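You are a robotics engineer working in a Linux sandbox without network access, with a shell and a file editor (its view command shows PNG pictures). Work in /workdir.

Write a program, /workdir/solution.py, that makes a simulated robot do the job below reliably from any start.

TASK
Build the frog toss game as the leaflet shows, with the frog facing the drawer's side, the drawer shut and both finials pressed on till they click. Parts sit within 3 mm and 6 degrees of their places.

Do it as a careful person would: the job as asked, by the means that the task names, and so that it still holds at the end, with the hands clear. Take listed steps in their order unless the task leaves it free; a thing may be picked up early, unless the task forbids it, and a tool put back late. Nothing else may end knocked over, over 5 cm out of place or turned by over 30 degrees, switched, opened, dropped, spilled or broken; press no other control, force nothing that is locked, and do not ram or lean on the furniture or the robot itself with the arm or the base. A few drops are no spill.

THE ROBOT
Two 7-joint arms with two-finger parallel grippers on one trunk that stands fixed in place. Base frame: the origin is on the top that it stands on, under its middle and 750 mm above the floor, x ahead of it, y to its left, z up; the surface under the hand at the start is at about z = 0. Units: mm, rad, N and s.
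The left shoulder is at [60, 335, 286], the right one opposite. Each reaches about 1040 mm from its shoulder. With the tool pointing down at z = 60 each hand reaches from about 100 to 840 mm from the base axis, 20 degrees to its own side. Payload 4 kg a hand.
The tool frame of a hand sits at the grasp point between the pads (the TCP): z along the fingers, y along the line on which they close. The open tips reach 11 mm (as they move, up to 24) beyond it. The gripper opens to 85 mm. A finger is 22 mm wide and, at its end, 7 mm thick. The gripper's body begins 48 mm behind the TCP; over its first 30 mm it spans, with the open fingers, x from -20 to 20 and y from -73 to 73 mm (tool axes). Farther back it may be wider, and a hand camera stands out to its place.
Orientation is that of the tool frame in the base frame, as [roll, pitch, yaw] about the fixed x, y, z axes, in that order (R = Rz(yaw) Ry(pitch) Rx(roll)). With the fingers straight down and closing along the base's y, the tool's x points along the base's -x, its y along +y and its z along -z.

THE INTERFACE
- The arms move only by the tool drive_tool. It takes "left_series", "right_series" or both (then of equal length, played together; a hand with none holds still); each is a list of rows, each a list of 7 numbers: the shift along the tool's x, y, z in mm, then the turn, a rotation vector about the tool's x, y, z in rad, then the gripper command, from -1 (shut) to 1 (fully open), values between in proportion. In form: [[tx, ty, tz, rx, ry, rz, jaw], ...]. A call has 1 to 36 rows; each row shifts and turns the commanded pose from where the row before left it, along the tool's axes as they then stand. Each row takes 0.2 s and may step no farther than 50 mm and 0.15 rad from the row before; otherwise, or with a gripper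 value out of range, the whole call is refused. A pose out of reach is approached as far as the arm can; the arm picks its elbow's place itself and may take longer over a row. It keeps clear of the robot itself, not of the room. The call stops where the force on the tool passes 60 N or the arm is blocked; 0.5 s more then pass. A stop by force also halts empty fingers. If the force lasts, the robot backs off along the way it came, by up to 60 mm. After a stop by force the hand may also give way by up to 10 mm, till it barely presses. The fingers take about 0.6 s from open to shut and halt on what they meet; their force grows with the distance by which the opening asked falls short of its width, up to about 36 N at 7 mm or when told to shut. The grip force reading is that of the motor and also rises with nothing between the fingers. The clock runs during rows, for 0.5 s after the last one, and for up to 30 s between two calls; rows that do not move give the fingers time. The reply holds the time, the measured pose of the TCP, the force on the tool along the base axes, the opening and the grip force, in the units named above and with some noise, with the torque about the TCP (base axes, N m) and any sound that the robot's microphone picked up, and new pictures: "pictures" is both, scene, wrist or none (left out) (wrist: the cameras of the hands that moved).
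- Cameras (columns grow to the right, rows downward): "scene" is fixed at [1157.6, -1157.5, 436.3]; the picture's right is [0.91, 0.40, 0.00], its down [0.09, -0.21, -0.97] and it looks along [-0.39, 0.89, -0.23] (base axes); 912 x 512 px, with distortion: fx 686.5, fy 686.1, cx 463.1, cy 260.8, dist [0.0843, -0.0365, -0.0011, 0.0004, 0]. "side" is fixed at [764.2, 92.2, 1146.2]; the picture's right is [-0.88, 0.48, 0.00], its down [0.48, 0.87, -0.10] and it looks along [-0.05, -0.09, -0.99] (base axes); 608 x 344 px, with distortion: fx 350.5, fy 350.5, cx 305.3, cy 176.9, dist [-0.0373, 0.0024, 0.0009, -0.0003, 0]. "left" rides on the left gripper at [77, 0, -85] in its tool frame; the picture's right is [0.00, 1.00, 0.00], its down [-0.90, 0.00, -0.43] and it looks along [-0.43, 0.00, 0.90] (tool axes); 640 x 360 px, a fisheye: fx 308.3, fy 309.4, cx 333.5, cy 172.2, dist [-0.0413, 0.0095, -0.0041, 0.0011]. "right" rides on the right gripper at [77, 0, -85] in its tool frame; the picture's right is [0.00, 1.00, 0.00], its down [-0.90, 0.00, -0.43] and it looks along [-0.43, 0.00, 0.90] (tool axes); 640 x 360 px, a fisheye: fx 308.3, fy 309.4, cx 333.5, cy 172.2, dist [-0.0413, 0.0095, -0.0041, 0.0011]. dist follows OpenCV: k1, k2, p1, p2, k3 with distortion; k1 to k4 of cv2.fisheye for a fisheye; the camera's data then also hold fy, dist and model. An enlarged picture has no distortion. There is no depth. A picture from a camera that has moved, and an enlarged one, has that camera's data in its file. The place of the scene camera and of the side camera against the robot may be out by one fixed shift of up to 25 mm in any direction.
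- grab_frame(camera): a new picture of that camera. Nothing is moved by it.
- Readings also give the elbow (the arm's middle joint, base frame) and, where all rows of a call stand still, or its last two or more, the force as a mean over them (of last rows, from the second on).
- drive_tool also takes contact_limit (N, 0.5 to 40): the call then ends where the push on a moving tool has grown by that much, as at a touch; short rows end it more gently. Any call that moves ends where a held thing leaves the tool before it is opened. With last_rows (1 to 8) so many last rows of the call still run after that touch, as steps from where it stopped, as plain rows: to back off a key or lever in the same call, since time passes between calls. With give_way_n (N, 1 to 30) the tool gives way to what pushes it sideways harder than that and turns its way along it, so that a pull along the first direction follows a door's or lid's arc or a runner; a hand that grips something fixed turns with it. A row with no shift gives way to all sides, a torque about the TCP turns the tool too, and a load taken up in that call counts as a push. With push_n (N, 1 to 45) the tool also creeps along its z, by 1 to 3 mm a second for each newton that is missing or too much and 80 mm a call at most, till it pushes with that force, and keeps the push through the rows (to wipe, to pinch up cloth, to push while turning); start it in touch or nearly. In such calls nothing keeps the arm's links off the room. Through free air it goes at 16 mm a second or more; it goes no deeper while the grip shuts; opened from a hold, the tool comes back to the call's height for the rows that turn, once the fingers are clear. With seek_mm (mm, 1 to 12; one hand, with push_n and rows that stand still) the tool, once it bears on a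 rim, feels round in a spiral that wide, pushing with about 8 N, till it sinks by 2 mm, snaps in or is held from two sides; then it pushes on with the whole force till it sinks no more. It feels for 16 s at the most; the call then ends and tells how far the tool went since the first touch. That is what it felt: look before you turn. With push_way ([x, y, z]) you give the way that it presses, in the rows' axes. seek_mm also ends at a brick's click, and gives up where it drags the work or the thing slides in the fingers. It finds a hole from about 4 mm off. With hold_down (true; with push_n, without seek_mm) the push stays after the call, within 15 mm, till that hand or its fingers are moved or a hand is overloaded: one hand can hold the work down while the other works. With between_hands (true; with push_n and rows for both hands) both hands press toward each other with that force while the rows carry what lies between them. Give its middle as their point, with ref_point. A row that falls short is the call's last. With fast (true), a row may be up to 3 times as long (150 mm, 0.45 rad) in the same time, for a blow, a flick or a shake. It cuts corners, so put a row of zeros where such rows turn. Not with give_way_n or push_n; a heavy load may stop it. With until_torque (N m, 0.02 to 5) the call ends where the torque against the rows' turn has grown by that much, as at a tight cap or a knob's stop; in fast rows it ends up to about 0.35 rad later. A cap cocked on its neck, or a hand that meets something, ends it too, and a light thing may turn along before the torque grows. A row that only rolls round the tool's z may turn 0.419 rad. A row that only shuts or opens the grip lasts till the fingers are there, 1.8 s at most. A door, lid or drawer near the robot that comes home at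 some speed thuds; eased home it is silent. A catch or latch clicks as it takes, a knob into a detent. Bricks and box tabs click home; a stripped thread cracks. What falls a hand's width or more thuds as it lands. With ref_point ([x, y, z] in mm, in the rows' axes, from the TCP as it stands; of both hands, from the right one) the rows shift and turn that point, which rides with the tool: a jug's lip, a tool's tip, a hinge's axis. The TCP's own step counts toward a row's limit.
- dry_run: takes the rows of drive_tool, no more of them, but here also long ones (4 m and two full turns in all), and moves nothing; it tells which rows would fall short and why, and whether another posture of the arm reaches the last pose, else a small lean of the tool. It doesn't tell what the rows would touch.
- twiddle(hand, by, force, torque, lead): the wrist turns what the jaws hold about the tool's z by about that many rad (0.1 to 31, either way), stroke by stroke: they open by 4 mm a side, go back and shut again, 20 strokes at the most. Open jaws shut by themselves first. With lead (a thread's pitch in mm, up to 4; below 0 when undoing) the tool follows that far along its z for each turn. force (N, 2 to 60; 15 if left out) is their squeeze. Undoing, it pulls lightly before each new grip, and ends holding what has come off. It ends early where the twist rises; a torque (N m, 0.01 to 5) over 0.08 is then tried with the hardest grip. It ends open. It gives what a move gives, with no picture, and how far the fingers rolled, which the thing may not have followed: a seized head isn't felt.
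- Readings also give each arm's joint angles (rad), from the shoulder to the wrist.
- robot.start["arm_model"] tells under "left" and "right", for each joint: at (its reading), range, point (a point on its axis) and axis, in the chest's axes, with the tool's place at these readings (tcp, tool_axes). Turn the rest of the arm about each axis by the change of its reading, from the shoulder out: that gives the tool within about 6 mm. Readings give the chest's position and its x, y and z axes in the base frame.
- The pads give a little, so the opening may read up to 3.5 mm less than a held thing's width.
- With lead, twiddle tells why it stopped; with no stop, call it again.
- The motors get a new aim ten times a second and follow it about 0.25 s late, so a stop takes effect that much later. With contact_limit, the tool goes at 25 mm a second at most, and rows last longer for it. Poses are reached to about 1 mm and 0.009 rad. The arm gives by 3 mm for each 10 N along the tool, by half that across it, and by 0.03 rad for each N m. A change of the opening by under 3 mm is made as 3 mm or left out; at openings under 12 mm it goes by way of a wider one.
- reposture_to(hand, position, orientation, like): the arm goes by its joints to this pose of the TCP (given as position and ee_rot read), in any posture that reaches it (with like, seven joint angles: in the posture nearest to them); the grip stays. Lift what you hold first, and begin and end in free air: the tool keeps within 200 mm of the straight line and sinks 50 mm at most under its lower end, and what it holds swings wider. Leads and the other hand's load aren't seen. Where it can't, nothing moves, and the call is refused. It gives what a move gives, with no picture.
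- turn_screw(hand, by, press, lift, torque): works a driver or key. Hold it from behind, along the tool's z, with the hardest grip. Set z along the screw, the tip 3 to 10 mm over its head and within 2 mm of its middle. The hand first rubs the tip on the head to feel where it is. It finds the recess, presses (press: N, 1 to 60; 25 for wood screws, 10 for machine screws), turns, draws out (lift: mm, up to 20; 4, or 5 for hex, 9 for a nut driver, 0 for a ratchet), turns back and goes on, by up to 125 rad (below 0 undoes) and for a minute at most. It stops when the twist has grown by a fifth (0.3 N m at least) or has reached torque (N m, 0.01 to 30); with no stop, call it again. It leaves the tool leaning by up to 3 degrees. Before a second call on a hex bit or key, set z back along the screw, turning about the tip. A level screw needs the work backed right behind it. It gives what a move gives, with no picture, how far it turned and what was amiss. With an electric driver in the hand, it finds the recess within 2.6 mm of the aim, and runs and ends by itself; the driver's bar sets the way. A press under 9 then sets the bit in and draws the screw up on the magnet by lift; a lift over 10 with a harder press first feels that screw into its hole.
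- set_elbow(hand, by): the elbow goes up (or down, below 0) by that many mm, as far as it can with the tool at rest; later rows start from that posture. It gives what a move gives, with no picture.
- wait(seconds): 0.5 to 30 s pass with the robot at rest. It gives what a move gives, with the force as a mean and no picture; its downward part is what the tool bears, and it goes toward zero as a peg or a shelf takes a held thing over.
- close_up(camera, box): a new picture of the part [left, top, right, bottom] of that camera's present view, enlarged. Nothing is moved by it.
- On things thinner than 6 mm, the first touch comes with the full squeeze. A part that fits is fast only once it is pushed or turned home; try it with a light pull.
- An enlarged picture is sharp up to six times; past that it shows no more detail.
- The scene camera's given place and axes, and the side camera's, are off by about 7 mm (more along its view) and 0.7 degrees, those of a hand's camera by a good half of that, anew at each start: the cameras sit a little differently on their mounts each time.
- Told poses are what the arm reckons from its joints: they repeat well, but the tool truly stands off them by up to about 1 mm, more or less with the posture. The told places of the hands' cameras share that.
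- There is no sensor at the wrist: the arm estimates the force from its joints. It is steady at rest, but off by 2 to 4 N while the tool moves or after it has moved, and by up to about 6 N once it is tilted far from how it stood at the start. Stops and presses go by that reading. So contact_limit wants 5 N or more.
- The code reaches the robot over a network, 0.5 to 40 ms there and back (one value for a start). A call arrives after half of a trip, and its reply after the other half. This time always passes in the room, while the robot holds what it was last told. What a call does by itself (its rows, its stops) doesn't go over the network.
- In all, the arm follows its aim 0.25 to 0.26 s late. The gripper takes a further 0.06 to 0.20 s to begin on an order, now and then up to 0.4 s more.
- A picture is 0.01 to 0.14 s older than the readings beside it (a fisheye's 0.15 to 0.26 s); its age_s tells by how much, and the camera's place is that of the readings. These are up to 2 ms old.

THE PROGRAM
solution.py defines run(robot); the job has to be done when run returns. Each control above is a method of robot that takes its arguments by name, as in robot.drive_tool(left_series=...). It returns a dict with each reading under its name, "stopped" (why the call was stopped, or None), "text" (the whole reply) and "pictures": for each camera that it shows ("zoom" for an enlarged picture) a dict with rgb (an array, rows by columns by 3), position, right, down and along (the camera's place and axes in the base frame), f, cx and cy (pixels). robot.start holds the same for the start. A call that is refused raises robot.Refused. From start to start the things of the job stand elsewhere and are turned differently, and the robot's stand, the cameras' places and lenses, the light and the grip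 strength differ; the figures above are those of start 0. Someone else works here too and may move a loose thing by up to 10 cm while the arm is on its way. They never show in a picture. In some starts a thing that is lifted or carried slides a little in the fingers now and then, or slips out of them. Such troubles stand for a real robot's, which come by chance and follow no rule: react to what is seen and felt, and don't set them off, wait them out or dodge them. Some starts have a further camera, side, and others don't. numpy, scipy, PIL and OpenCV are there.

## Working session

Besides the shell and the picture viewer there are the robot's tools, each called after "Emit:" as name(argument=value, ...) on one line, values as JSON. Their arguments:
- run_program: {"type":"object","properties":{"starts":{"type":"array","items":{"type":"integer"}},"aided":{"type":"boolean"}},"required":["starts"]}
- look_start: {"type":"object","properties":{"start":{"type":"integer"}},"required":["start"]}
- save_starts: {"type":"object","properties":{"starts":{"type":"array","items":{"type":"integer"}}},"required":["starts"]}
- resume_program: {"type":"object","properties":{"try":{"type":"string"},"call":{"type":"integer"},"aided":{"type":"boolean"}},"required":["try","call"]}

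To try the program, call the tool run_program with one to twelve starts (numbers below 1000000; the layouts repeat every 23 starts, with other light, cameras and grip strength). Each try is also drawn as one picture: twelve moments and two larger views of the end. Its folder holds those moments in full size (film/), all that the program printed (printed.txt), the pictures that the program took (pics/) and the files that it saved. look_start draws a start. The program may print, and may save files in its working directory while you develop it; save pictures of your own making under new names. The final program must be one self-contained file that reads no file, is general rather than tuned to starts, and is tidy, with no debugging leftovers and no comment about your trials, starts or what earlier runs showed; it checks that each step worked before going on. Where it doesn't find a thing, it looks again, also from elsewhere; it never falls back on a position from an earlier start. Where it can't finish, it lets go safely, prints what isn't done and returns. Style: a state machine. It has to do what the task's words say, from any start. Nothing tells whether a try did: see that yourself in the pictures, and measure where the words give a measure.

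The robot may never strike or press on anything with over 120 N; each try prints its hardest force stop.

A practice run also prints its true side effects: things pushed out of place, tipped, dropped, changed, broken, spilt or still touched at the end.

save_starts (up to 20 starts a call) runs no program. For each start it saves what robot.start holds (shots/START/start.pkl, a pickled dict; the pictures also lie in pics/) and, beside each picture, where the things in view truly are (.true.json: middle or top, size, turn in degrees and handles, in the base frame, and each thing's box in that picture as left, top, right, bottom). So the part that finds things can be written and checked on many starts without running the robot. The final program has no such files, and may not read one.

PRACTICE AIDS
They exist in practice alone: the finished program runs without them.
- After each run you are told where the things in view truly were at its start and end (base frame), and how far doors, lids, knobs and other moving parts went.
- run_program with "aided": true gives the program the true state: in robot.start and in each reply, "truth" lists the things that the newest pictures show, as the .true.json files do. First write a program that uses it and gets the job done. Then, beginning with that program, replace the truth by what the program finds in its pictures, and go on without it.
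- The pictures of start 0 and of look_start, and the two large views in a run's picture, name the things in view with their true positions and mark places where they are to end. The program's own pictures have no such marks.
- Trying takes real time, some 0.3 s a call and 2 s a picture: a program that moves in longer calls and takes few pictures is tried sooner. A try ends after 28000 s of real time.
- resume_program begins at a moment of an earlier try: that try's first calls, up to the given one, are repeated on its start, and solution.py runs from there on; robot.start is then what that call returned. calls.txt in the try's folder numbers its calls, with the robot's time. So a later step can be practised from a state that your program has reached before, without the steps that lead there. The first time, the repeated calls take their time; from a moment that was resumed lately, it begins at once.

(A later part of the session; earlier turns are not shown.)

```bash
cd /workdir; sed -n 288,304p src/80_builder.py; cat src/70_scene.py
```

```text
    def find_cabinet(self):
        """A free hand looks where the cabinet stands."""
        scene, self.plan.cabinet_checked = self.scene, True
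        scene.look_for_cabinet(scene.other(self.arm) if self.arm.load else self.arm)
        return self.choose

    def hand_over(self):
        """Holds a board up for the other hand, which looks at it and takes it by its faces."""
        scene, giver, part, release = self.scene, self.arm, self.plan.part, self.plan.release
        taker, (goals, came_from) = scene.other(giver), self.goals()
        scene.go(giver, self.plan.target @ inv(giver.grip))
        scene.travel(taker, scene.find_vantage(taker, part.middle + corners(9, 9, 9), [], lambda sights: 6 * np.abs(sights @ part.T[:3, 1]),
                                               (330, 400), (25, 40, 55)))
        self.measure_grip(np.zeros(3))
        plan = takeover_plan(taker, part, giver.T, giver.width, goals, [b for b in scene.obstacles if b is not part], came_from)
        taker.opening = plan.opening if plan else OPEN
        legs = plan and scene.way(taker, part.T @ plan.tool @ shift(z=-STANDOFF - 25))


# --------------------------------------------------------------------------------------
# The scene: what is known of the things, and the moving and looking that keep it up to date
# --------------------------------------------------------------------------------------

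# Places of the left hand (x, y, z, heading); the right hand's are their mirror images
READY, PARKED = (420, 300, 390, 25), (450, 480, 340, 140)
SURVEY = ((340, 450, 385, 35), (590, 450, 360, 35), (540, 190, 365, 90), (560, 220, 365, 165), (430, 430, 385, 250))
MARGINS = (22, 9, 3)    # a hand that has to get somewhere keeps the first of these that it can
SAG = 24.0              # a carried part gets this much more room below it


class Setback(Exception):
    """Something didn't go as planned."""


def novelty(views, point):
    """Rates lines of sight by how much they differ from those of earlier views."""
    earlier = np.array([unit(point - view.T[:3, 3]) for view in views]).reshape(-1, 3)
    return lambda sights: np.degrees(np.arccos((sights @ earlier.T).max(1, initial=0.57).clip(max=1))) / 7


class Scene:
    """The two arms and the things on the table."""

    def __init__(self, robot):
        self.robot, self.arms = robot, [Arm(robot, "left", 1), Arm(robot, "right", -1)]
        self.table = self.cabinet = None
        self.fixtures, self.loose, self.lumps = [], [], []
        self.built = {}     # the parts that are built in, each with a joint for its pose in the cabinet's frame

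    @property
    def things(self):
        return ([self.cabinet] if self.cabinet else []) + list(self.built) + self.fixtures + self.loose

    @property
    def obstacles(self):
        return self.things + [lump.body for lump in self.lumps]

    @property
    def scenery(self):
        return ([self.table] if self.table else []) + self.things

    def missing(self, name):
        return KINDS[name][1] - sum(part.name == name for part in self.things)

    def build_in(self, part, T):
        self.loose.remove(part)
        self.built[part] = Joint(inv(self.cabinet.T) @ T, *PLAY.get(part.name, (0.3, 0.4)))

    def take_out(self, part):
        del self.built[part]
        self.loose.append(part)

    def other(self, arm):
        return self.arms[arm is self.arms[0]]

    # ---- moving ----

    def space(self, arm, also=(), sag=0.0):
        return Space(arm, self.other(arm), self.obstacles + list(also), sag)

    def way(self, arm, goal):
        """The legs of a way with as much room as can be had, or None."""
        legs = self.space(arm, sag=SAG).route(goal, MARGINS[:2]) if arm.load else None
        return self.space(arm).route(goal, MARGINS) if legs is None else legs

    def travel(self, arm, legs):
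        """Follows the legs. The elbow is raised wherever it would sink too low, also on a stroke from their end."""
        poses = [T for leg in legs for T in leg.steps()] + [legs[-1].B] * 2 if legs else []
        while poses:
            count = max(self.space(arm).elbow_room(poses + [poses[-1] @ shift(z=STANDOFF)]), 3)
            if not arm.follow(poses[:count]):
                raise Setback(f"the {arm.name} arm was stopped on its way: {arm.stopped}")
            if count <= len(poses):
                arm.raise_elbow()
            poses = poses[count:]
        arm.resettle()

    def go(self, arm, goal):
        """Takes a hand to a pose by a clear way; the other hand makes room if it has to."""
        self.untwist(arm)
        other = self.other(arm)
        crowded = np.linalg.norm(other.T[:2, 3] - goal[:2, 3]) < 260 and not other.load
        legs = None if crowded else self.space(arm, sag=SAG).route(goal)
        for making_room in (other, arm, other):
            if legs is None:
                self.park(making_room)
                legs = self.way(arm, goal)
        if legs is None:
            raise Setback(f"the {arm.name} hand has no clear way")
        self.travel(arm, legs)

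    def park(self, arm):
        self.travel(arm, self.way(arm, overhead(arm.side, *PARKED)))

    def untwist(self, arm):
        """A twisted arm goes up into free air and takes its usual posture."""
        if arm.twisted(arm.T):
            parked = overhead(arm.side, *PARKED)
            self.travel(arm, self.space(arm).route(parked) or self.space(arm).route(pose(arm.aim[:3, :3], parked[:3, 3]), MARGINS))
            if arm.T[2, 3] > PARKED[2] - 10:
                arm.reposture(parked)

    def get_ready(self):
        """Takes both hands up over the table, with the elbows raised."""
        for arm in sorted(self.arms, key=lambda arm: -arm.T[2, 3]):
            ready = overhead(arm.side, *READY)
            if self.cabinet:
                self.go(arm, ready)
            else:
                arm.straight(pose(arm.aim[:3, :3], ready[:3, 3]) if arm.twisted(ready) else ready, rest=2)
            if arm.twisted(ready) or arm.joints[1] < 0:
                arm.reposture(ready)

    # ---- looking ----

    def view(self, arm, point=None, size=None, wobble=None):
        """A view from where the hand is: enlarged round a point, or all of it. None if the point is out of view."""
        picture = arm.zoom(point, size) if size else self.robot.grab_frame(camera=arm.name)["pictures"][arm.name]
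        return picture and arm.view(picture, wobble, [self.other(arm)])

    def find_vantage(self, arm, points, hidden_by, worth, distances, elevations, also=()):
        """The legs of a way to where the hand's camera sees the points well, or None."""
        self.untwist(arm)
        space = self.space(arm, also)
        poses, sights, seconds = space.vantages(points.mean(0), distances, elevations)
        costs, best, least, shares, failures = seconds - worth(sights), None, np.inf, {}, 0
        for k in np.argsort(costs)[:900]:
            if costs[k] >= least - 0.5 or failures > 8:
                break
            eye = tuple(np.rint((poses[k] @ arm.camera)[:3, 3]))
            if eye not in shares:
                shares[eye] = space.seen_share(poses[k], points, hidden_by)
            cost = costs[k] + 14 * max(0.9 - shares[eye], 0)
            if shares[eye] > 0.3 and cost < least - 0.5 and space.clear(poses[k], 25):
                legs = space.route(poses[k])
                failures += legs is None
                if legs is not None:
                    best, least = legs, cost
        return best

    def look_round(self, point, size, count, views=(), body=None, distances=(230, 290), elevations=(42, 55, 70), arms=None):
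        """Adds to some views of a point till there are so many, each from another side."""
        hidden_by = [b for b in self.things if b is not body]
        views, hidden_by = list(views), hidden_by + [lump.body for lump in self.lumps if lump.body.shape.clearance(point[None])[0] > 12]
        for arm in arms or sorted(self.arms, key=lambda arm: (arm.load is not None, -arm.side * point[1])):
            if len(views) < count and np.linalg.norm(self.other(arm).T[:2, 3] - point[:2]) < 330:
                self.park(self.other(arm))
            while len(views) < count:
                legs = self.find_vantage(arm, point + corners(9, 9, 6), hidden_by, novelty(views, point), distances, elevations)
                self.travel(arm, legs)
                view = legs is not None and self.view(arm, point, size)
                if not view:
                    break
                views.append(view)
        return views

    def overview(self):
        """Views of the whole table, taken by both hands at once."""
        self.get_ready()
        views = []
        for stop in SURVEY:
            ways = [self.space(arm).leg(arm.aim, overhead(arm.side, *stop)).steps() for arm in self.arms]
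            ways = [way + [way[-1]] * (max(map(len, ways)) + 3 - len(way)) for way in ways]
            reply = self.robot.drive_tool(pictures="wrist", **{f"{arm.name}_series": arm.rows(way)
                                                               for arm, way in zip(self.arms, ways)})
            if not all([arm.arrived(reply, way) for arm, way in zip(self.arms, ways)]):
                raise Setback("an arm was stopped while it looked over the table")
            views += [arm.view(reply["pictures"][arm.name], None, [self.other(arm)]) for arm in self.arms]
        return views

    def measure(self, views, reaches, targets=(), joints=(), spreads=((2, 2, 0.1), (0.01, 0.01, 1)), **options):
        """Fits the cabinet with all that is built in, and further targets. Gives each body's share of edges found."""
        base = Joint(self.cabinet.T, *spreads)
        targets = [*targets, (self.cabinet, [base])] + [(part, [base, seat]) for part, seat in self.built.items()]
        joints = [*joints, base, *self.built.values(), *{view.wobble: None for view in views}]
        shares = fit(views, targets, joints, self.scenery, reaches, **options)
        return {body: share for (body, _), share in zip(targets, shares)}

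    # ---- finding ----

    def survey(self):
        """Looks over the table and finds all that it can."""
        views, first = self.overview(), not self.table
        self.lumps = []
        self.locate_cabinet(views)
        if first:
            self.table = find_table(top_view([Backdrop(view, [self.cabinet]) for view in views], GREEN, 0))
        self.locate_drawer(views)
        self.locate_fixtures(views)
        self.suppose_in_holders()
        if first:
            self.calibrate(views)
        self.confirm_parts(views)
        self.locate_drawer(views)
        self.find_parts(views, np.array([150, -750, 2]), np.array([950, 750, 75]))

    def locate_cabinet(self, views):
        if self.cabinet and self.measure(views, (8, 4, 2), spreads=FLAT)[self.cabinet] > 0.55:
            return
        cabinet, share = find_cabinet(views)
        log("cabinet", show(cabinet.T), round(share, 2))  # dev
        if share < 0.4:
            raise Setback("the cabinet wasn't found")
        self.cabinet = self.cabinet or cabinet
        self.cabinet.T = cabinet.T
        self.measure(views, (3, 2), spreads=FLAT)

    def look_for_cabinet(self, arm):
        views = self.look_round(apply(self.cabinet.T, (0, 0, DECK)), None, 3, (), self.cabinet, (300, 360), (50, 65), [arm])
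        if not views:
            raise Setback("the cabinet can't be looked at")
        self.locate_cabinet(views)

    def locate_drawer(self, views):
        if self.missing("drawer") > 0:
            drawer, share = find_drawer(views, [Backdrop(view, self.things) for view in views], self.scenery)
            log("drawer", show(drawer.T), round(share, 2))  # dev
            self.loose += [drawer] * (share > 0.5)

    def locate_fixtures(self, views):
        """Finds the trays and the leaflet, unless they are where they were."""
        if self.fixtures and all(settle(views, b.name, [b.T], (0.1, 0.02), [other for other in self.scenery if other is not b], (2,))[1] > 0.4
                                 for b in self.fixtures):
            return
        self.fixtures = []
        backdrops = [Backdrop(view, self.things) for view in views]
        green = bare_table(backdrops, self.table)
        for name in HOLDERS:
            tray, share = find_tray(views, backdrops, name, green, self.scenery)
            log(name, show(tray.T), round(share, 2))  # dev
            self.fixtures.append(tray)
        backdrops = [Backdrop(view, self.things) for view in views]
        self.fixtures.append(find_leaflet(views, backdrops, bare_table(backdrops, self.table), self.scenery)[0])

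    def suppose_in_holders(self):
        """Large parts are looked for in their holders first."""
        self.loose += [part for name in KINDS if name not in SMALL_PARTS and self.missing(name) > 0 for part in self.in_holders(name)
                       if all(np.linalg.norm(part.middle - other.middle) > 25 for other in self.loose)]

    def in_holders(self, name):
        return [Body(SHAPES[name], tray.T @ T, name) for tray in self.fixtures
                for kind, T in HOLDERS.get(tray.name, ()) if kind == name]

    def calibrate(self, views):
        """Works out how the cameras sit on their mounts, from close views of the cabinet as well."""
        point = apply(self.cabinet.T, (0, 0, DECK))
        for arm in self.arms:
            views = views + self.look_round(point, 330, 2, (), self.cabinet, (330,), (50, 65), [arm])
        trays = [(tray, [Joint(tray.T, *FLAT)]) for tray in self.fixtures if tray.name in HOLDERS]
        wood_tray, (joint,) = trays[-1]
        held = [(part, [joint, inv(wood_tray.T) @ part.T]) for part in self.loose if KINDS[part.name][0] in (RED, WHITE)]
        joints = [chain[0] for _, chain in trays] + [arm.mount for arm in self.arms]
        shares = self.measure(views, (3, 2), trays + held, joints, FLAT, most=100)
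        for arm in self.arms:
            arm.mount.spread /= 50
            arm.mount.reset(arm.mount.T)
        log("calibrated", np.array(list(shares.values())), *[np.r_[arm.mount.T[:3, 3], np.degrees(rotvec(arm.mount.T))] for arm in self.arms])  # dev

    def confirm_parts(self, views):
        """Forgets the loose parts that the views don't show where they are thought to be."""
        for part in list(self.loose):
            others = [body for body in self.scenery if body is not part]
            found, share = settle(views, part.name, spins(part), (1.5, 2), others, (3, 2))
            log("confirm", part.name, np.array(apart(found.T, part.T)), round(share, 2))  # dev
            if share < 0.45:
                self.loose.remove(part)
            elif part.name not in SMALL_PARTS:
                part.T = found.T

    def wanted(self, colour):
        return [name for name, kind in KINDS.items() if kind[0] == colour and self.missing(name) > 0]

    def lumps_in(self, views, colours, low, high):
        backdrops = [Backdrop(view, self.scenery) for view in views]
        return [lump for colour in colours for lump in find_lumps(backdrops, colour, self.things, self.table, low, high)]

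    def find_parts(self, views, low, high):
        """Finds the missing parts that lie within a box. What it can't make out stays an obstacle."""
        waiting = self.lumps_in(views, [colour for colour in (BRASS, RED, WHITE) if self.wanted(colour)], low, high)
        self.lumps = [lump for lump in self.lumps if ((lump.middle < low) | (lump.middle > high)).any()] + waiting
        log("lumps", [(l.colour, l.middle.round(), len(l.points)) for l in waiting])  # dev
        for _ in range(16):
            waiting = [lump for lump in waiting if self.wanted(lump.colour)]
            if not waiting:
                break
            lump = max(waiting, key=lambda lump: (lump.colour, len(lump.points)))
            waiting.remove(lump)
            close = self.identify(lump, views)
            if close:
                rest = self.lumps_in(close + views, [lump.colour], lump.points.min(0) - 4, lump.points.max(0) + 5)
                self.lumps = [other for other in self.lumps if other is not lump and not other.belongs_to(self.loose[-1])] + rest
                waiting = [other for other in waiting + rest if other in self.lumps]
        self.lumps = [lump for lump in self.lumps if self.wanted(lump.colour)]

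    def identify(self, lump, wide):
        """Looks at a lump till it knows a part in it. Gives the close views if it does."""
        views = []
        for count in (3, 5):
            views = self.look_round(lump.middle, max(130, lump.size + 45), count, views, lump.body)
            hull = Hull(lump, views + wide, self.scenery)
            for name in self.wanted(lump.colour) if len(views) > 1 else ():
                guesses = hull.poses(name, 10) + [part.T for part in self.in_holders(name)
                                                  if np.linalg.norm(part.middle - lump.middle) < 25]
                part, share = recognise(views, name, guesses, self.scenery) if guesses else (None, 0)
                log("identify", lump.middle.round(), len(views), name, len(guesses), round(share, 2), part and show(part.T))  # dev
                if share > good_fit(name, views):
                    snap("found", views[:2], [part], self.scenery)  # dev
                    self.loose.append(part)
                    return views
            if not hull.filled.any():
                break
        return None

    def search(self, point):
        """Looks for the missing parts round a point."""
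        point = np.r_[point[:2], 30]
        views = self.look_round(point + 50 * EZ, None, 5, (), self.cabinet, (260, 330), (50, 62, 75))
        self.locate_drawer(views)
        self.find_parts(views, point - (170, 170, 28), point + (170, 170, 110))

    def look_again(self, part, guesses=()):
        """Looks where a part should be. Tells whether it is there; if not, it is forgotten."""
        views = self.look_round(part.middle, 2 * part.shape.radius + 70, 3, (), part)
        self.loose.remove(part)
        near = settle(views, part.name, [part.T], (6, 20), self.scenery, (9, 6))[0].T
        found, share = recognise(views, part.name, [near, *spins(part), *guesses], self.scenery)
        log("look again", part.name, round(share, 2), found and np.array(apart(found.T, part.T)))  # dev
        if share > (good_fit(part.name, views) if part.name in SMALL_PARTS else 0.55):
            part.T = found.T
            self.loose.append(part)
        return part in self.loose
```

```bash
cd /workdir; cat src/35_finding.py
```

```text
# --------------------------------------------------------------------------------------
# Finding things: the large ones in views from above, the small ones as lumps of their colour
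# --------------------------------------------------------------------------------------

CELL = 6.0
CHART = np.stack(np.meshgrid(np.arange(-60, 1000, CELL), np.arange(-780, 780, CELL), indexing="ij"), -1)


class Backdrop:
    """What one view shows of the known bodies, worked out on a coarse grid of its pixels."""

    def __init__(self, view, bodies):
        self.view, self.T = view, view.T
        self.stride = 4 if view.lens.model == "fisheye" else 6
        pixels = np.stack(np.meshgrid(*[np.arange(0.0, n + self.stride, self.stride) for n in view.lens.size]), -1)
        rays = view.lens.rays(pixels).reshape(-1, 3) @ self.T[:3, :3].T
        depth, _, colour, _ = cast(self.T[:3, 3], rays, bodies + view.robot_parts)
        depth, self.colour = depth.reshape(pixels.shape[:2]), colour.reshape(pixels.shape[:2])
        self.depth = np.minimum(ndimage.maximum_filter(depth, 2) + 1, ndimage.minimum_filter(depth, 3) + 15)

    def evidence(self, points, colour, lenient=False):
        """For each point: whether the view shows it, how well it matches the colour (if lenient, it or
        what is right beside it), and whether what lies behind it might look the same."""
        local = apply(inv(self.T), points)
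        pixels = self.view.lens.project(local)
        seen = self.view.lens.inside(pixels)
        pixels = np.where(seen[:, None], pixels, 0)
        cell, pixel = tuple(np.rint(pixels / self.stride).astype(int).T[::-1]), np.rint(pixels).astype(int)
        seen &= np.linalg.norm(local, axis=1) < self.depth[cell]
        doubtful = ndimage.binary_dilation(CONFUSABLE[colour][self.colour], np.ones((3, 3)))[cell]
        match = matches(self.view.smooth, colour)
        if lenient:
            match = cv2.dilate(match, np.ones((2 * self.stride - 5,) * 2, np.uint8))
        return seen, match[pixel[:, 1], pixel[:, 0]], doubtful


def top_view(backdrops, colour, z, unseen=0.0):
    """A chart of how well the level z matches the colour, as a mean over the views."""
    points = np.c_[CHART.reshape(-1, 2), np.full(CHART[..., 0].size, z)]
    total, count = 0.3 * unseen, 0.3
    for backdrop in backdrops:
        seen, match, _ = backdrop.evidence(points, colour)
        total, count = total + seen * ramp(match, 0.4, 0.9), count + seen
    return (total / count).reshape(CHART.shape[:2]).astype(np.float32)


def chart_places(layers, count, turns=range(0, 360, 4)):
    """The best poses of a pattern. A layer is a chart and rectangles (x, y, weight), the later over the earlier."""
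    reach = int(max(np.abs(corners(x, y, 0)).max() for _, patches in layers for x, y, _ in patches) * 1.42 / CELL) + 1
    offsets = np.stack(np.meshgrid(*[np.arange(-reach, reach + 1) * CELL] * 2, indexing="ij"), -1)
    scores = np.zeros((len(turns),) + CHART.shape[:2], np.float32)
    for k, degrees in enumerate(turns):
        local = offsets @ turn(EZ, degrees)[:2, :2]
        for chart, patches in layers:
            kernel, free = np.zeros(local.shape[:2], np.float32), True
            for x, y, weight in patches[::-1]:
                low, high = corners(x, y, 0)[[0, -1], :2]
                inside = ((local >= low) & (local <= high)).all(-1) & free
                kernel[inside], free = weight / max(inside.sum(), 1), free & ~inside
            scores[k] += cv2.filter2D(chart, -1, kernel, borderType=cv2.BORDER_CONSTANT)
    places = []
    for _ in range(count):
        k, i, j = np.unravel_index(scores.argmax(), scores.shape)
        places.append(shift(*CHART[i, j]) @ turn(EZ, turns[k]))
        alike = np.abs((np.array(turns) - turns[k] + 180) % 360 - 180) < 25
        scores[alike, max(i - 7, 0):i + 8, max(j - 7, 0):j + 8] = -9
    return places


def loose(T, pivot, spread_mm, spread_degrees):
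    """A chain for the pose T that may shift along the outer frame's axes and turn about the pivot."""
    return [Joint(shift(*pivot), spread_mm, spread_degrees), moved(T, -np.asarray(pivot))]


def settle(views, name, guesses, spreads, others, reaches, **options):
    """The best fit of a shape from several first guesses: its body, and the share of its edges found."""
    results = []
    for T in guesses:
        body = Body(SHAPES[name], T, name)
        chain = loose(T, body.middle, *spreads)
        share = fit(views, [(body, chain)], chain[:1], others, reaches, **options)[0]
        results.append((body, share))
    return max(results, key=lambda result: result[1])


FLAT = ((10, 10, 0.2), (0.02, 0.02, 3))


def find_cabinet(views):
    """The cabinet. Matching it in all the views also tells how the cameras sit on their mounts."""
    blue = top_view([Backdrop(view, []) for view in views], BLUE, DECK)
    T = chart_places([(blue, [(150, 115, -1), (130, 95, 1)])], 1, range(0, 180, 3))[0]
    mounts = list({view.arm.mount for view in views})
    for _ in range(2):
        joint = Joint(T, *FLAT)
        fit(views, [(Body(SHAPES["cabinet"], T), [joint])], [joint] + mounts, [], (10, 7, 5, 3))
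        cabinet, share = settle(views, "cabinet", [joint.T @ flip for flip in HALF_TURN], FLAT, [], (3, 2))
        T = cabinet.T
    return cabinet, share


def find_table(green):
    """The table's top: the rectangle round the large green regions of a chart."""
    labels, _ = ndimage.label(ndimage.binary_opening(green > 0.3, iterations=2))
    areas = np.bincount(labels[labels > 0])
    region = (areas > 0.1 * areas.max())[labels]
    (x, y), (length, width), degrees = cv2.minAreaRect(CHART[region].astype(np.float32))
    return Body(Shape([box(length / 2, width / 2, (-20, 0), GREEN)], 1e3), shift(x, y) @ turn(EZ, degrees), "table")


def within(table, points, margin):
    """Whether points lie over the table, at least this far from its edge."""
    return (np.abs((points[..., :2] - table.T[:2, 3]) @ table.T[:2, :2]) < table.shape.high[:2] - margin).all(-1)


def bare_table(backdrops, table):
    """A chart that is low where something covers the table."""
    return np.where(within(table, CHART, 6), ramp(top_view(backdrops, GREEN, 0, 0.15), 0, 0.4), np.float32(0.7))


def find_leaflet(views, backdrops, green, others):
    white = top_view(backdrops, WHITE, 0)
    places = chart_places([(green, [(240, (-30, 80), 1), (210, (0, 150), -1)]), (white, [(240, (-30, 80), -1), (210, (0, 150), 1.5)])], 3)
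    return settle(views, "leaflet", places, FLAT, others, (20, 14, 8, 4), outline_only=True)


def find_drawer(views, backdrops, others):
    red, wood = top_view(backdrops, RED, 35), top_view(backdrops, WOOD, 12) + top_view(backdrops, WHITE, 12) / 2
    places = chart_places([(red, [(130, (-30, 30), -0.7), (105, (-12, 4), 1.5)]),
                           (np.minimum(wood, 0.7), [(130, (-40, 180), -1), (100, (0, 150), 1)])], 2)
    return settle(views, "drawer", [moved(T, 6 * EZ) for T in places], ((10, 10, 4), (0.5, 0.5, 3)), others, (12, 7, 3))


def find_tray(views, backdrops, name, green, others):
    """A tray, by its outline and its holders."""
    shape = SHAPES[name]
    x, y = zip(shape.solids[0].low[:2], shape.solids[0].high[:2])
    rim = [np.add(ends, (-24, 24)) for ends in (x, y)]
    holders = [(*zip(s.low[:2], s.high[:2]), 0.1) for s in shape.solids if s.colour == WOOD and s.radius > 14][:6]
    layers = [(top_view(backdrops, BROWN, TRAY, 0.4), [(*rim, -1), (x, y, 1)]), (green, [(*rim, 0.7), (x, y, -1.5)]),
              (top_view(backdrops, WOOD, 20), holders)]
    places = chart_places(layers, 4, range(0, 360, 3))
    return settle(views, name, places, FLAT, others, (10, 6, 3), most=120)


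def coloured_space(backdrops, points, colour, bodies, trust):
    """For points in space: how well the views agree that something of this colour is there (0 to 1).
    A match in front of something that looks alike counts only by the share trust."""
    alive, support, objection = np.arange(len(points)), np.zeros(len(points)), np.zeros(len(points))
    for backdrop in backdrops:
        seen, match, doubtful = backdrop.evidence(points[alive], colour, trust > 0)
        weight = seen * (1.0 if backdrop.view.lens.model == "fisheye" else 3.0)
        support[alive] += weight * np.where(doubtful, trust * match, ramp(match, 0.3, 1))
        objection[alive] += weight * ramp(match, 0.45, 0.1)
        alive = alive[objection[alive] < 2.5]
    alive = alive[gaps(spheres_at(points[alive]), bodies, 2, table=False) > 0.5]
    score = np.zeros(len(points))
    score[alive] = support[alive] / (support[alive] + 3 * objection[alive] + 0.6)
    return score


def lattice(low, high, spacing):
    return np.stack(np.meshgrid(*[np.arange(a, b, spacing) for a, b in zip(low, high)], indexing="ij"), -1)


class Lump:
    """Something of one colour whose kind and pose aren't known yet."""

    def __init__(self, points, colour):
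        self.points, self.colour = points, colour
        self.middle = (points.min(0) + points.max(0)) / 2
        self.size = np.linalg.norm(np.ptp(points, axis=0)) + 6
        low, high = points.min(0) - 4, points.max(0) + 4
        self.body = Body(Shape([box(*zip(low * [1, 1, 0], high), UNKNOWN)], 1e3), np.eye(4), "lump")

    def belongs_to(self, part):
        return np.mean(part.shape.clearance(apply(inv(part.T), self.points)) < 9) > 0.8


def find_lumps(backdrops, colour, bodies, table, low, high, spacing=4.0):
    """Lumps of a colour over the table within a box, the largest first."""
    points = lattice(low, high, spacing)
    over = within(table, points, -10)
    filled = np.zeros(over.shape, bool)
    filled[over] = coloured_space(backdrops, points[over], colour, bodies, 0.0) > 0.6
    labels, _ = ndimage.label(ndimage.binary_dilation(filled), np.ones((3, 3, 3)))
    groups = [points[where][filled[where] & (labels[where] == k + 1)] for k, where in enumerate(ndimage.find_objects(labels))]
    groups.sort(key=len, reverse=True)
    return [Lump(group, colour) for group in groups if len(group) * spacing ** 3 > 900]


def even_turns(count):
    """Rotations spread evenly over all there are."""
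    s = np.arange(count) + 0.5
    r, q, a, b = np.sqrt(s / count), np.sqrt(1 - s / count), 2 * np.pi * s / 2 ** 0.5, 2 * np.pi * s / 1.533751168755
    return Rotation.from_quat(np.c_[r * np.sin(a), r * np.cos(a), q * np.sin(b), q * np.cos(b)]).as_matrix()


def scattered(points, count, apart_by=0.0):
    """Some of the points, each as far as can be from those before it."""
    chosen, distance = [0], np.linalg.norm(points - points[0], axis=1)
    while len(chosen) < count and distance.max() > apart_by:
        chosen.append(distance.argmax())
        distance = np.minimum(distance, np.linalg.norm(points - points[chosen[-1]], axis=1))
    return points[chosen]


@functools.lru_cache(maxsize=None)
def skin(name):
    """Points on the part's surface where it has its main colour."""
    shape = SHAPES[name]
    painted = Shape([s for s in shape.solids if s.colour == KINDS[name][0]], 2.0).marks
    return scattered(painted[shape.clearance(painted) > -0.3], 60)


def misfit(name, A, B):
    """How far two poses of a part are apart (mm, degrees), given that some turns don't change it."""
    middle = shift(*SHAPES[name].middle)
    return min((apart(A @ middle, B @ S @ middle) for S in KINDS[name][2]), key=lambda d: d[1])


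def spins(part):
    """The poses that a part may have without having left its place."""
    return [part.T @ turn(EX, a) for a in range(-40, 50, 10)] if part.name == "wheel" else [part.T]


def lookalikes(name, T):
    """The poses in which a part has much the same outline as in this one."""
    if "post" in name:
        flip = shift(z=SHAPES[name].solids[0].high[2]) @ turn(EX, 180)
        return [T @ F @ turn(EZ, a) for F in (np.eye(4), flip) for a in (0, 90, 180, 270)]
    return [T]


class Hull:
    """The space round a lump that its colour may fill, as far as the views can tell."""

    def __init__(self, lump, views, bodies):
        self.spacing = max(1.6, lump.size / 70)
        self.low = np.maximum(lump.points.min(0) - 22, (-1e4, -1e4, -3))
        points = lattice(self.low, lump.points.max(0) + 22, self.spacing)
        backdrops = [Backdrop(view, bodies) for view in views]
        score = coloured_space(backdrops, points.reshape(-1, 3), lump.colour, bodies, 0.35)
        self.filled = score.reshape(points.shape[:3]) > 0.45
        self.filled |= ndimage.binary_closing(self.filled, iterations=2)
        distance = ndimage.distance_transform_edt(~self.filled) * self.spacing
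        self.distance = ndimage.gaussian_filter(distance, 0.8)
        self.slope = np.stack(np.gradient(self.distance, self.spacing), -1)
        self.seeds = scattered(np.vstack([lump.points.mean(0), lump.points]), 12, 17)

    def poses(self, name, count):
        """The poses in which the part fits in best."""
        points = skin(name)
        centre, turns = points.mean(0), even_turns(max(900 // len(KINDS[name][2]), 80))
        R, p = np.tile(turns, (len(self.seeds), 1, 1)), np.repeat(self.seeds, len(turns), axis=0)
        for keep in (1e5, 1e5, 2500, 2500, 1200, 600, 600, 400, 400, 400, 400, 400):
            arms = (points - centre) @ R.transpose(0, 2, 1)
            exact = (arms + p[:, None] - self.low) / self.spacing
            cell = np.clip(np.rint(exact), 0, np.array(self.filled.shape) - 1).astype(int)
            index = tuple(np.moveaxis(cell, -1, 0))
            slope = self.slope[index]
            out = np.maximum(self.distance[index] + (slope * (exact - cell)).sum(-1) * self.spacing, 0)
            best = np.argsort((out ** 2).mean(1))[:int(keep)]
            R, p, out, J = R[best], p[best], out[best], np.concatenate([slope[best], np.cross(arms[best], slope[best])], -1)
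            damping = np.diag([0.5] * 3 + [0.5 * SHAPES[name].radius ** 2] * 3)
            step = np.linalg.solve(J.transpose(0, 2, 1) @ J + damping, -J.transpose(0, 2, 1) @ out[..., None])[..., 0]
            R, p = Rotation.from_rotvec(step[:, 3:]).as_matrix() @ R, p + step[:, :3]
        costs, looks = np.sqrt((out ** 2).mean(1)), []
        for k in np.flatnonzero(costs < min(1.5 * costs[0] + 0.5, 2.5)):
            look = (points - centre) @ R[k].T + p[k]
            if all(SHAPES[name].clearance(apply(inv(other), look)).max() > 0.16 * SHAPES[name].radius for other in looks):
                looks += lookalikes(name, pose(R[k], p[k] - R[k] @ centre))
            if len(looks) >= count:
                break
        return looks


def good_fit(name, views):
    """The share of its edges by which a part is known. The frog's rounded shape is only roughly described."""
    return 0.72 - 0.08 * (name == "frog") - 0.08 * (len(views) > 3)


def recognise(views, name, guesses, bodies):
    """The best fit of a part among several poses that are right to within a few mm."""
    trials = [settle(views, name, [T], (4, 15), bodies, (3.5, 2), most=90) for T in guesses]
    trials.sort(key=lambda trial: -trial[1])
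    body, share = settle(views, name, [body.T for body, _ in trials[:3]], (3, 10), bodies, (2, 1.2, 1))
    outside = apply(body.T, skin(name)[skin(name)[:, 2] >= 0])
    return body, share * np.mean(gaps(spheres_at(outside), bodies, 1) > -2.5)
```

```bash
cd /workdir; cat src/20_shapes.py
```

```text
# --------------------------------------------------------------------------------------
# The kit. In the cabinet's frame the drawer's side is -y; a part's z points up when it is built in.
# --------------------------------------------------------------------------------------

DECK = 69.0           # height of the cabinet's top
SILL = 10.0           # height of the floor that the drawer runs on
TRAY = 8.0            # thickness of the two trays
DRAWER_LEFT_OUT = 60.0    # the hand sets the drawer in this far from home, then pushes it shut
SIDES = (-1, 1)


def span(side, a, b):
    return sorted((side * a, side * b))


def mouth(x, y, half_x, half_y, z):
    """The dark patch that a square hole makes in a top face."""
    return box(half_x, half_y, (z - 0.3, z + 0.02), DARK, shift(x, y))


def cabinet_shape():
    solids = [box(130, 95, (53, DECK), BLUE), box(130, 95, (3, SILL), WALNUT), box(130, (85, 95), (3, 53), WALNUT),
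              mouth(0, 36, 12.4, 8.4, DECK), mouth(0, -40, 13.4, 14.4, DECK)]
    for s in SIDES:
        solids += [box(span(s, 101, 130), 95, (3, 53), WALNUT), box(span(s, 15, 20), (-48, -32), (DECK, 85.5), BRASS)]
        solids += [lathe([(12.5, DECK - 0.3), (12.5, DECK + 0.02)], DARK, shift(s * x, y), 20)
                   for x, y in ((64, -36), (68, 36))]
        for t in SIDES:
            solids += [mouth(116 * s, 81 * t, 6.4, 6.4, DECK), mouth(64 * s + 21 * t, -36, 3.4, 4.4, DECK),
                       box(span(s, 15, 20), span(t, 3.1, 8), (85, 96), BRASS, shift(0, -40))]
    return Shape(solids, 2.0)


def drawer_shape():
    """Origin: at the bottom of the front panel's inner face."""
    back = np.vstack([corners(100, (146, 148), (0, 40)), corners(97, (152, 152), (1.5, 38))[[0, 1, 4, 5]]])
    knob = shift(0, -8, 22) @ turn(EX, 90)
    solids = [box(105, (-8, 0), (0, 44), RED), box(100, (0, 148), (0, 4), WOOD), Solid(back, WOOD),
              lathe([(4.5, 0), (4.5, 13)], BRASS, knob, 12),
              lathe([(8.5, 12), (9.7, 13.5), (9.7, 21.5), (8, 23)], BRASS, knob, 16)]
    for s in SIDES:
        solids += [box(span(s, 95.3, 100), (0, 146), (0, 40), WOOD), box(span(s, 31.2, 35), (0, 146), (0, 35), WOOD)]
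    return Shape(solids, 2.5)


def frog_shape():
    """Origin: at the middle of the plate's underside; the frog faces -y."""
    solids = [box(23, 26, (0, 3), BRASS), peg(12, 8, -10, 0, (1.5, 2.5), BRASS)]
    for radii, y, z, pitch, colour in (((17.8, 22.6, 14.8), 3.1, 18.3, -25, BRASS), ((16.8, 17.3, 4.6), -14.5, 24.4, 8, BRASS),
                                       ((16.7, 17.5, 5.8), -11.1, 37.2, -38, BRASS), ((11.2, 8.7, 7), -14, 30.5, 0, DARK)):
        solids.append(ellipsoid(radii, colour, shift(0, y, z) @ turn(EX, pitch), 90))
    for radii, x, y, z in (((6.9, 13, 9), 16.1, 9.6, 10), ((3.8, 4.2, 9), 14.1, -14, 12.2),
                           ((5.6, 7, 1.9), 15, -18, 4.4), ((4.5, 4.5, 4.5), 10.2, -8, 43.1)):
        solids += [ellipsoid(radii, BRASS, shift(s * x, y, z), 40) for s in SIDES]
    return Shape(solids, 1.5)


def wheel_shape():
    """Origin: at the middle of the axle, which runs along x."""
    axle = lathe([(1.5, -26), (2.5, -25), (2.5, 25), (1.5, 26)], DARK, turn(EY, 90), 12)
    return Shape([axle, box(13.5, 16, 1.3, BRASS), box(13.5, 1.3, 16, BRASS)], 1.0)


def bridge_shape():
    """Origin: midway between the soles of its legs."""
    solids = []
    for k in range(8):
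        ring = [(r * np.cos(a), 12 + r * np.sin(a)) for r in (18.4, 25.5) for a in (k * np.pi / 8, (k + 1) * np.pi / 8)]
        solids.append(Solid([(x, y, z) for x, z in ring for y in (-6, 6)], BRASS))
    for s in SIDES:
        solids += [box(span(s, 18.4, 25.5), 6, (0, 12), BRASS), peg(3, 4, -9, 0, (0.8, 1.5), BRASS, shift(21 * s))]
    return Shape(solids, 1.0)


def post_shape(height, pin):
    """Origin: at the middle of its shoulder; its grooves open toward +x and +y."""
    z = (0, height)
    solids = [box((-11, 5), (-11, 5), z, RED), box(11, (-11, -3.5), z, RED), box((-11, -3.5), 11, z, RED),
              box((3.5, 11), (3.5, 11), z, RED), peg(6, 6, -15, 0, (1.4, 2.5), WOOD)]
    if pin:
        solids.append(lathe([(3, height), (3, height + 7), (2, height + 8)], WOOD, sides=14))
    return Shape(solids, 1.2)


def board_shape(length, height, other_height):
    """Origin: at the middle of its lower edge; its height at the -x end comes first."""
    half = length / 2
    outline = ((-half, 3), (half, 3), (-half, height), (half, other_height))
    points = [(x, y, z) for x, z in outline for y in (-3, 3)]
    return Shape([Solid(np.vstack([points, corners(half - 1.5, 1.5, (0, 0))[::2]]), WHITE)], 2.0)


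def finial_shape():
    """Origin: at the mouth of its bore."""
    return Shape([lathe([(10.6, 0), (10.6, 8), (9.6, 9)], BRASS), lathe([(3.2, -0.02), (3.2, 0.3)], DARK, sides=12),
                  lathe([(10.4, 8), (12, 13), (11.1, 18), (7.5, 22), (3.5, 24)], BRASS)], 1.0)


def brass_tray_shape():
    """Origin: on the table under the paddle wheel's cradle."""
    solids = [box((-160, 100), (-115, 205), (0, TRAY), BROWN), box(17.8, 14.5, (TRAY, 20.5), WOOD, shift(50, -65))]
    solids += [lathe([(2.6, TRAY), (2.6, 14), (1.6, 15)], WOOD, shift(x), 10) for x in (-80, -135)]
    for x in (-14, -56, -94, -136):
        solids += [box(8.9, 9.9, (TRAY, 20), WOOD, shift(x, -65)), mouth(x, -65, 3.8, 4.8, 20)]
    for s in SIDES:
        solids.append(box(span(s, 14.8, 24.5), 9.4, (TRAY, 27.8), WOOD))
        solids += [box(span(s, 14.8, 24.5), span(t, 3.2, 9.4), (27, 31.5), WOOD) for t in SIDES]
    return Shape(solids, 2.0)


def wood_tray_shape():
    """Origin: on the table under the third of the posts' sockets."""
    solids = [box((-225, 95), (-35, 220), (0, TRAY), BROWN)]
    for x in (-125, -65, 0, 65):
        solids += [box(11.9, 11.9, (TRAY, 25), WOOD, shift(x)), mouth(x, 0, 6.8, 6.8, 25)]
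    for k, x in enumerate((10, 10, -25, -25)):
        solids += [box(50, span(s, 3.5, 10.4), (TRAY, 19), WOOD, shift(x, 69 + 42 * k)) for s in SIDES]
    return Shape(solids, 2.0)


def leaflet_shape():
    """Origin: at the middle of its front edge; it leans back toward +y."""
    sheet = [(x, y, z) for x in (-210.5, 210.5) for y, z in ((0, 3.5), (3, 3.5), (150, 266), (153, 266), (153, 264))]
    prop = [(x, y, z) for x in (-120, 120) for y, z in ((4, 3), (151, 264), (153, 264), (190, 3))]
    return Shape([box(210.5, (0, 193), (0, 3.5), WHITE), Solid(sheet, UNKNOWN), Solid(prop, WHITE)], 5.0)


SHAPES = {"cabinet": cabinet_shape(), "drawer": drawer_shape(), "frog": frog_shape(), "wheel": wheel_shape(),
          "bridge": bridge_shape(), "tall post": post_shape(110, True), "short post": post_shape(45, False),
          "back board": board_shape(221, 106, 106), "front rail": board_shape(221, 30, 30),
          "side fence": board_shape(151, 100, 40), "finial": finial_shape(),
          "brass tray": brass_tray_shape(), "wood tray": wood_tray_shape(), "leaflet": leaflet_shape()}

# The parts, the largest of each colour first: colour, number, and the turns that leave the shape as it is
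NO_TURN, HALF_TURN = [np.eye(4)], [np.eye(4), turn(EZ, 180)]
KINDS = {"drawer": (WOOD, 1, NO_TURN), "back board": (WHITE, 1, NO_TURN), "side fence": (WHITE, 2, NO_TURN),
         "front rail": (WHITE, 1, HALF_TURN), "tall post": (RED, 2, NO_TURN), "short post": (RED, 2, NO_TURN),
         "frog": (BRASS, 1, NO_TURN),
         "wheel": (BRASS, 1, [A @ turn(EX, a) for A in HALF_TURN for a in (0, 90, 180, 270)]),
         "bridge": (BRASS, 2, HALF_TURN), "finial": (BRASS, 2, [turn(EZ, a) for a in range(0, 360, 15)])}

# What the trays' holders are made for, in the trays' frames
HOLDERS = {"brass tray": [("wheel", shift(0, 0, 30.3) @ turn(EX, 15)), ("frog", shift(50, -65, 20.5))]
           + [("bridge", shift(x, -65, 20)) for x in (-35, -115)] + [("finial", shift(x, 0, TRAY)) for x in (-80, -135)],
           "wood tray": [("tall post", shift(x, 0, 25) @ turn(EZ, 90)) for x in (0, 65)]
           + [("short post", shift(x, 0, 25) @ turn(EZ, 90)) for x in (-125, -65)]
           + [("side fence", shift(10, y, TRAY)) for y in (69, 111)]
           + [("front rail", shift(-25, 153, TRAY)), ("back board", shift(-25, 195, TRAY) @ turn(EZ, 180))]}
SMALL_PARTS = ("short post", "frog", "bridge", "finial")

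# How far a part may move once it is built in (mm, degrees), where that is more than a little
PLAY = {"wheel": ((0.8, 0.3, 0.3), (20, 0.4, 0.4)), "drawer": ((0.5, 3, 0.3), 0.4), "finial": ((0.4, 0.4, 1), (1, 1, 0.01)),
        "tall post": (0.3, (0.3, 0.3, 2)), "short post": (0.3, (0.3, 0.3, 2))}


class Step:
    """One part's place on the cabinet (or on the part of an earlier step), how far the hand puts it in, and which way.
    The gates are the depths at which an end of the part enters."""

    def __init__(self, name, place, stroke, way=-EZ, base=None, gates=(0,)):
        self.name, self.place, self.stroke, self.way, self.base, self.gates = name, place, stroke, way, base, gates
        self.turns = [A @ turn(EX, a) for A in HALF_TURN for a in range(0, 360, 10)] if name == "wheel" else KINDS[name][2]
        self.part, self.done, self.clicked, self.setbacks, self.regrasps = None, False, False, 0, 0

    def takes(self, part, goal):
        """Whether the part is at its goal, but for the push that a drawer or a finial still needs."""
        offset = apply(inv(goal), part.T[:3, 3])
        outward = -offset @ self.way
        offset += self.way * np.clip(outward, *{"drawer": (-60, 25), "finial": (0, 5)}.get(self.name, (0, 0)))
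        if KINDS[self.name][0] == WHITE:     # the grooves hide a board's ends, and hold it lengthwise
            offset[0] -= np.clip(offset[0], -5, 5)
        degrees = misfit(self.name, part.T, goal)[1]
        if self.name in ("wheel", "finial"):
            axis = 0 if self.name == "wheel" else 2
            degrees = min(angle(part.T[:3, axis], s * goal[:3, axis]) for s in (SIDES if axis == 0 else (1,)))
        return np.linalg.norm(offset) < 2.6 and degrees < (9 if self.name == "finial" else 5)


def leaflet_steps():
    steps = [Step("drawer", shift(0, -94.3, SILL), 152 - DRAWER_LEFT_OUT, EY), Step("frog", shift(0, 36, DECK), 10),
             Step("wheel", shift(0, -40, 88), 11)]
    steps += [Step("bridge", shift(64 * s, -36, DECK), 9) for s in SIDES]
    steps += [Step(name, shift(x, y, DECK) @ turn(EZ, degrees), 15) for name, x, y, degrees in (
        ("tall post", -116, 81, -90), ("tall post", 116, 81, 180), ("short post", -116, -81, 0), ("short post", 116, -81, 90))]
    steps += [Step("back board", shift(0, 81, DECK), 110), Step("front rail", shift(0, -81, DECK), 45)]
    steps += [Step("side fence", shift(116 * s, 0, DECK) @ turn(EZ, -90), 110, gates=(0, 65)) for s in SIDES]
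    return steps + [Step("finial", shift(z=110), 8, base=step) for step in steps if step.name == "tall post"]


def leading_corners(name):
    """Points just outside the end of a part that goes in first."""
    shape = SHAPES[name]
    if name == "drawer":
        return corners(100, (152, 152), (10, 40))
    lowest = shape.vertices[shape.vertices[:, 2] < shape.low[2] + 3]
    return corners(*np.abs(lowest[:, :2]).max(0), (shape.low[2], shape.low[2] + 10))
```

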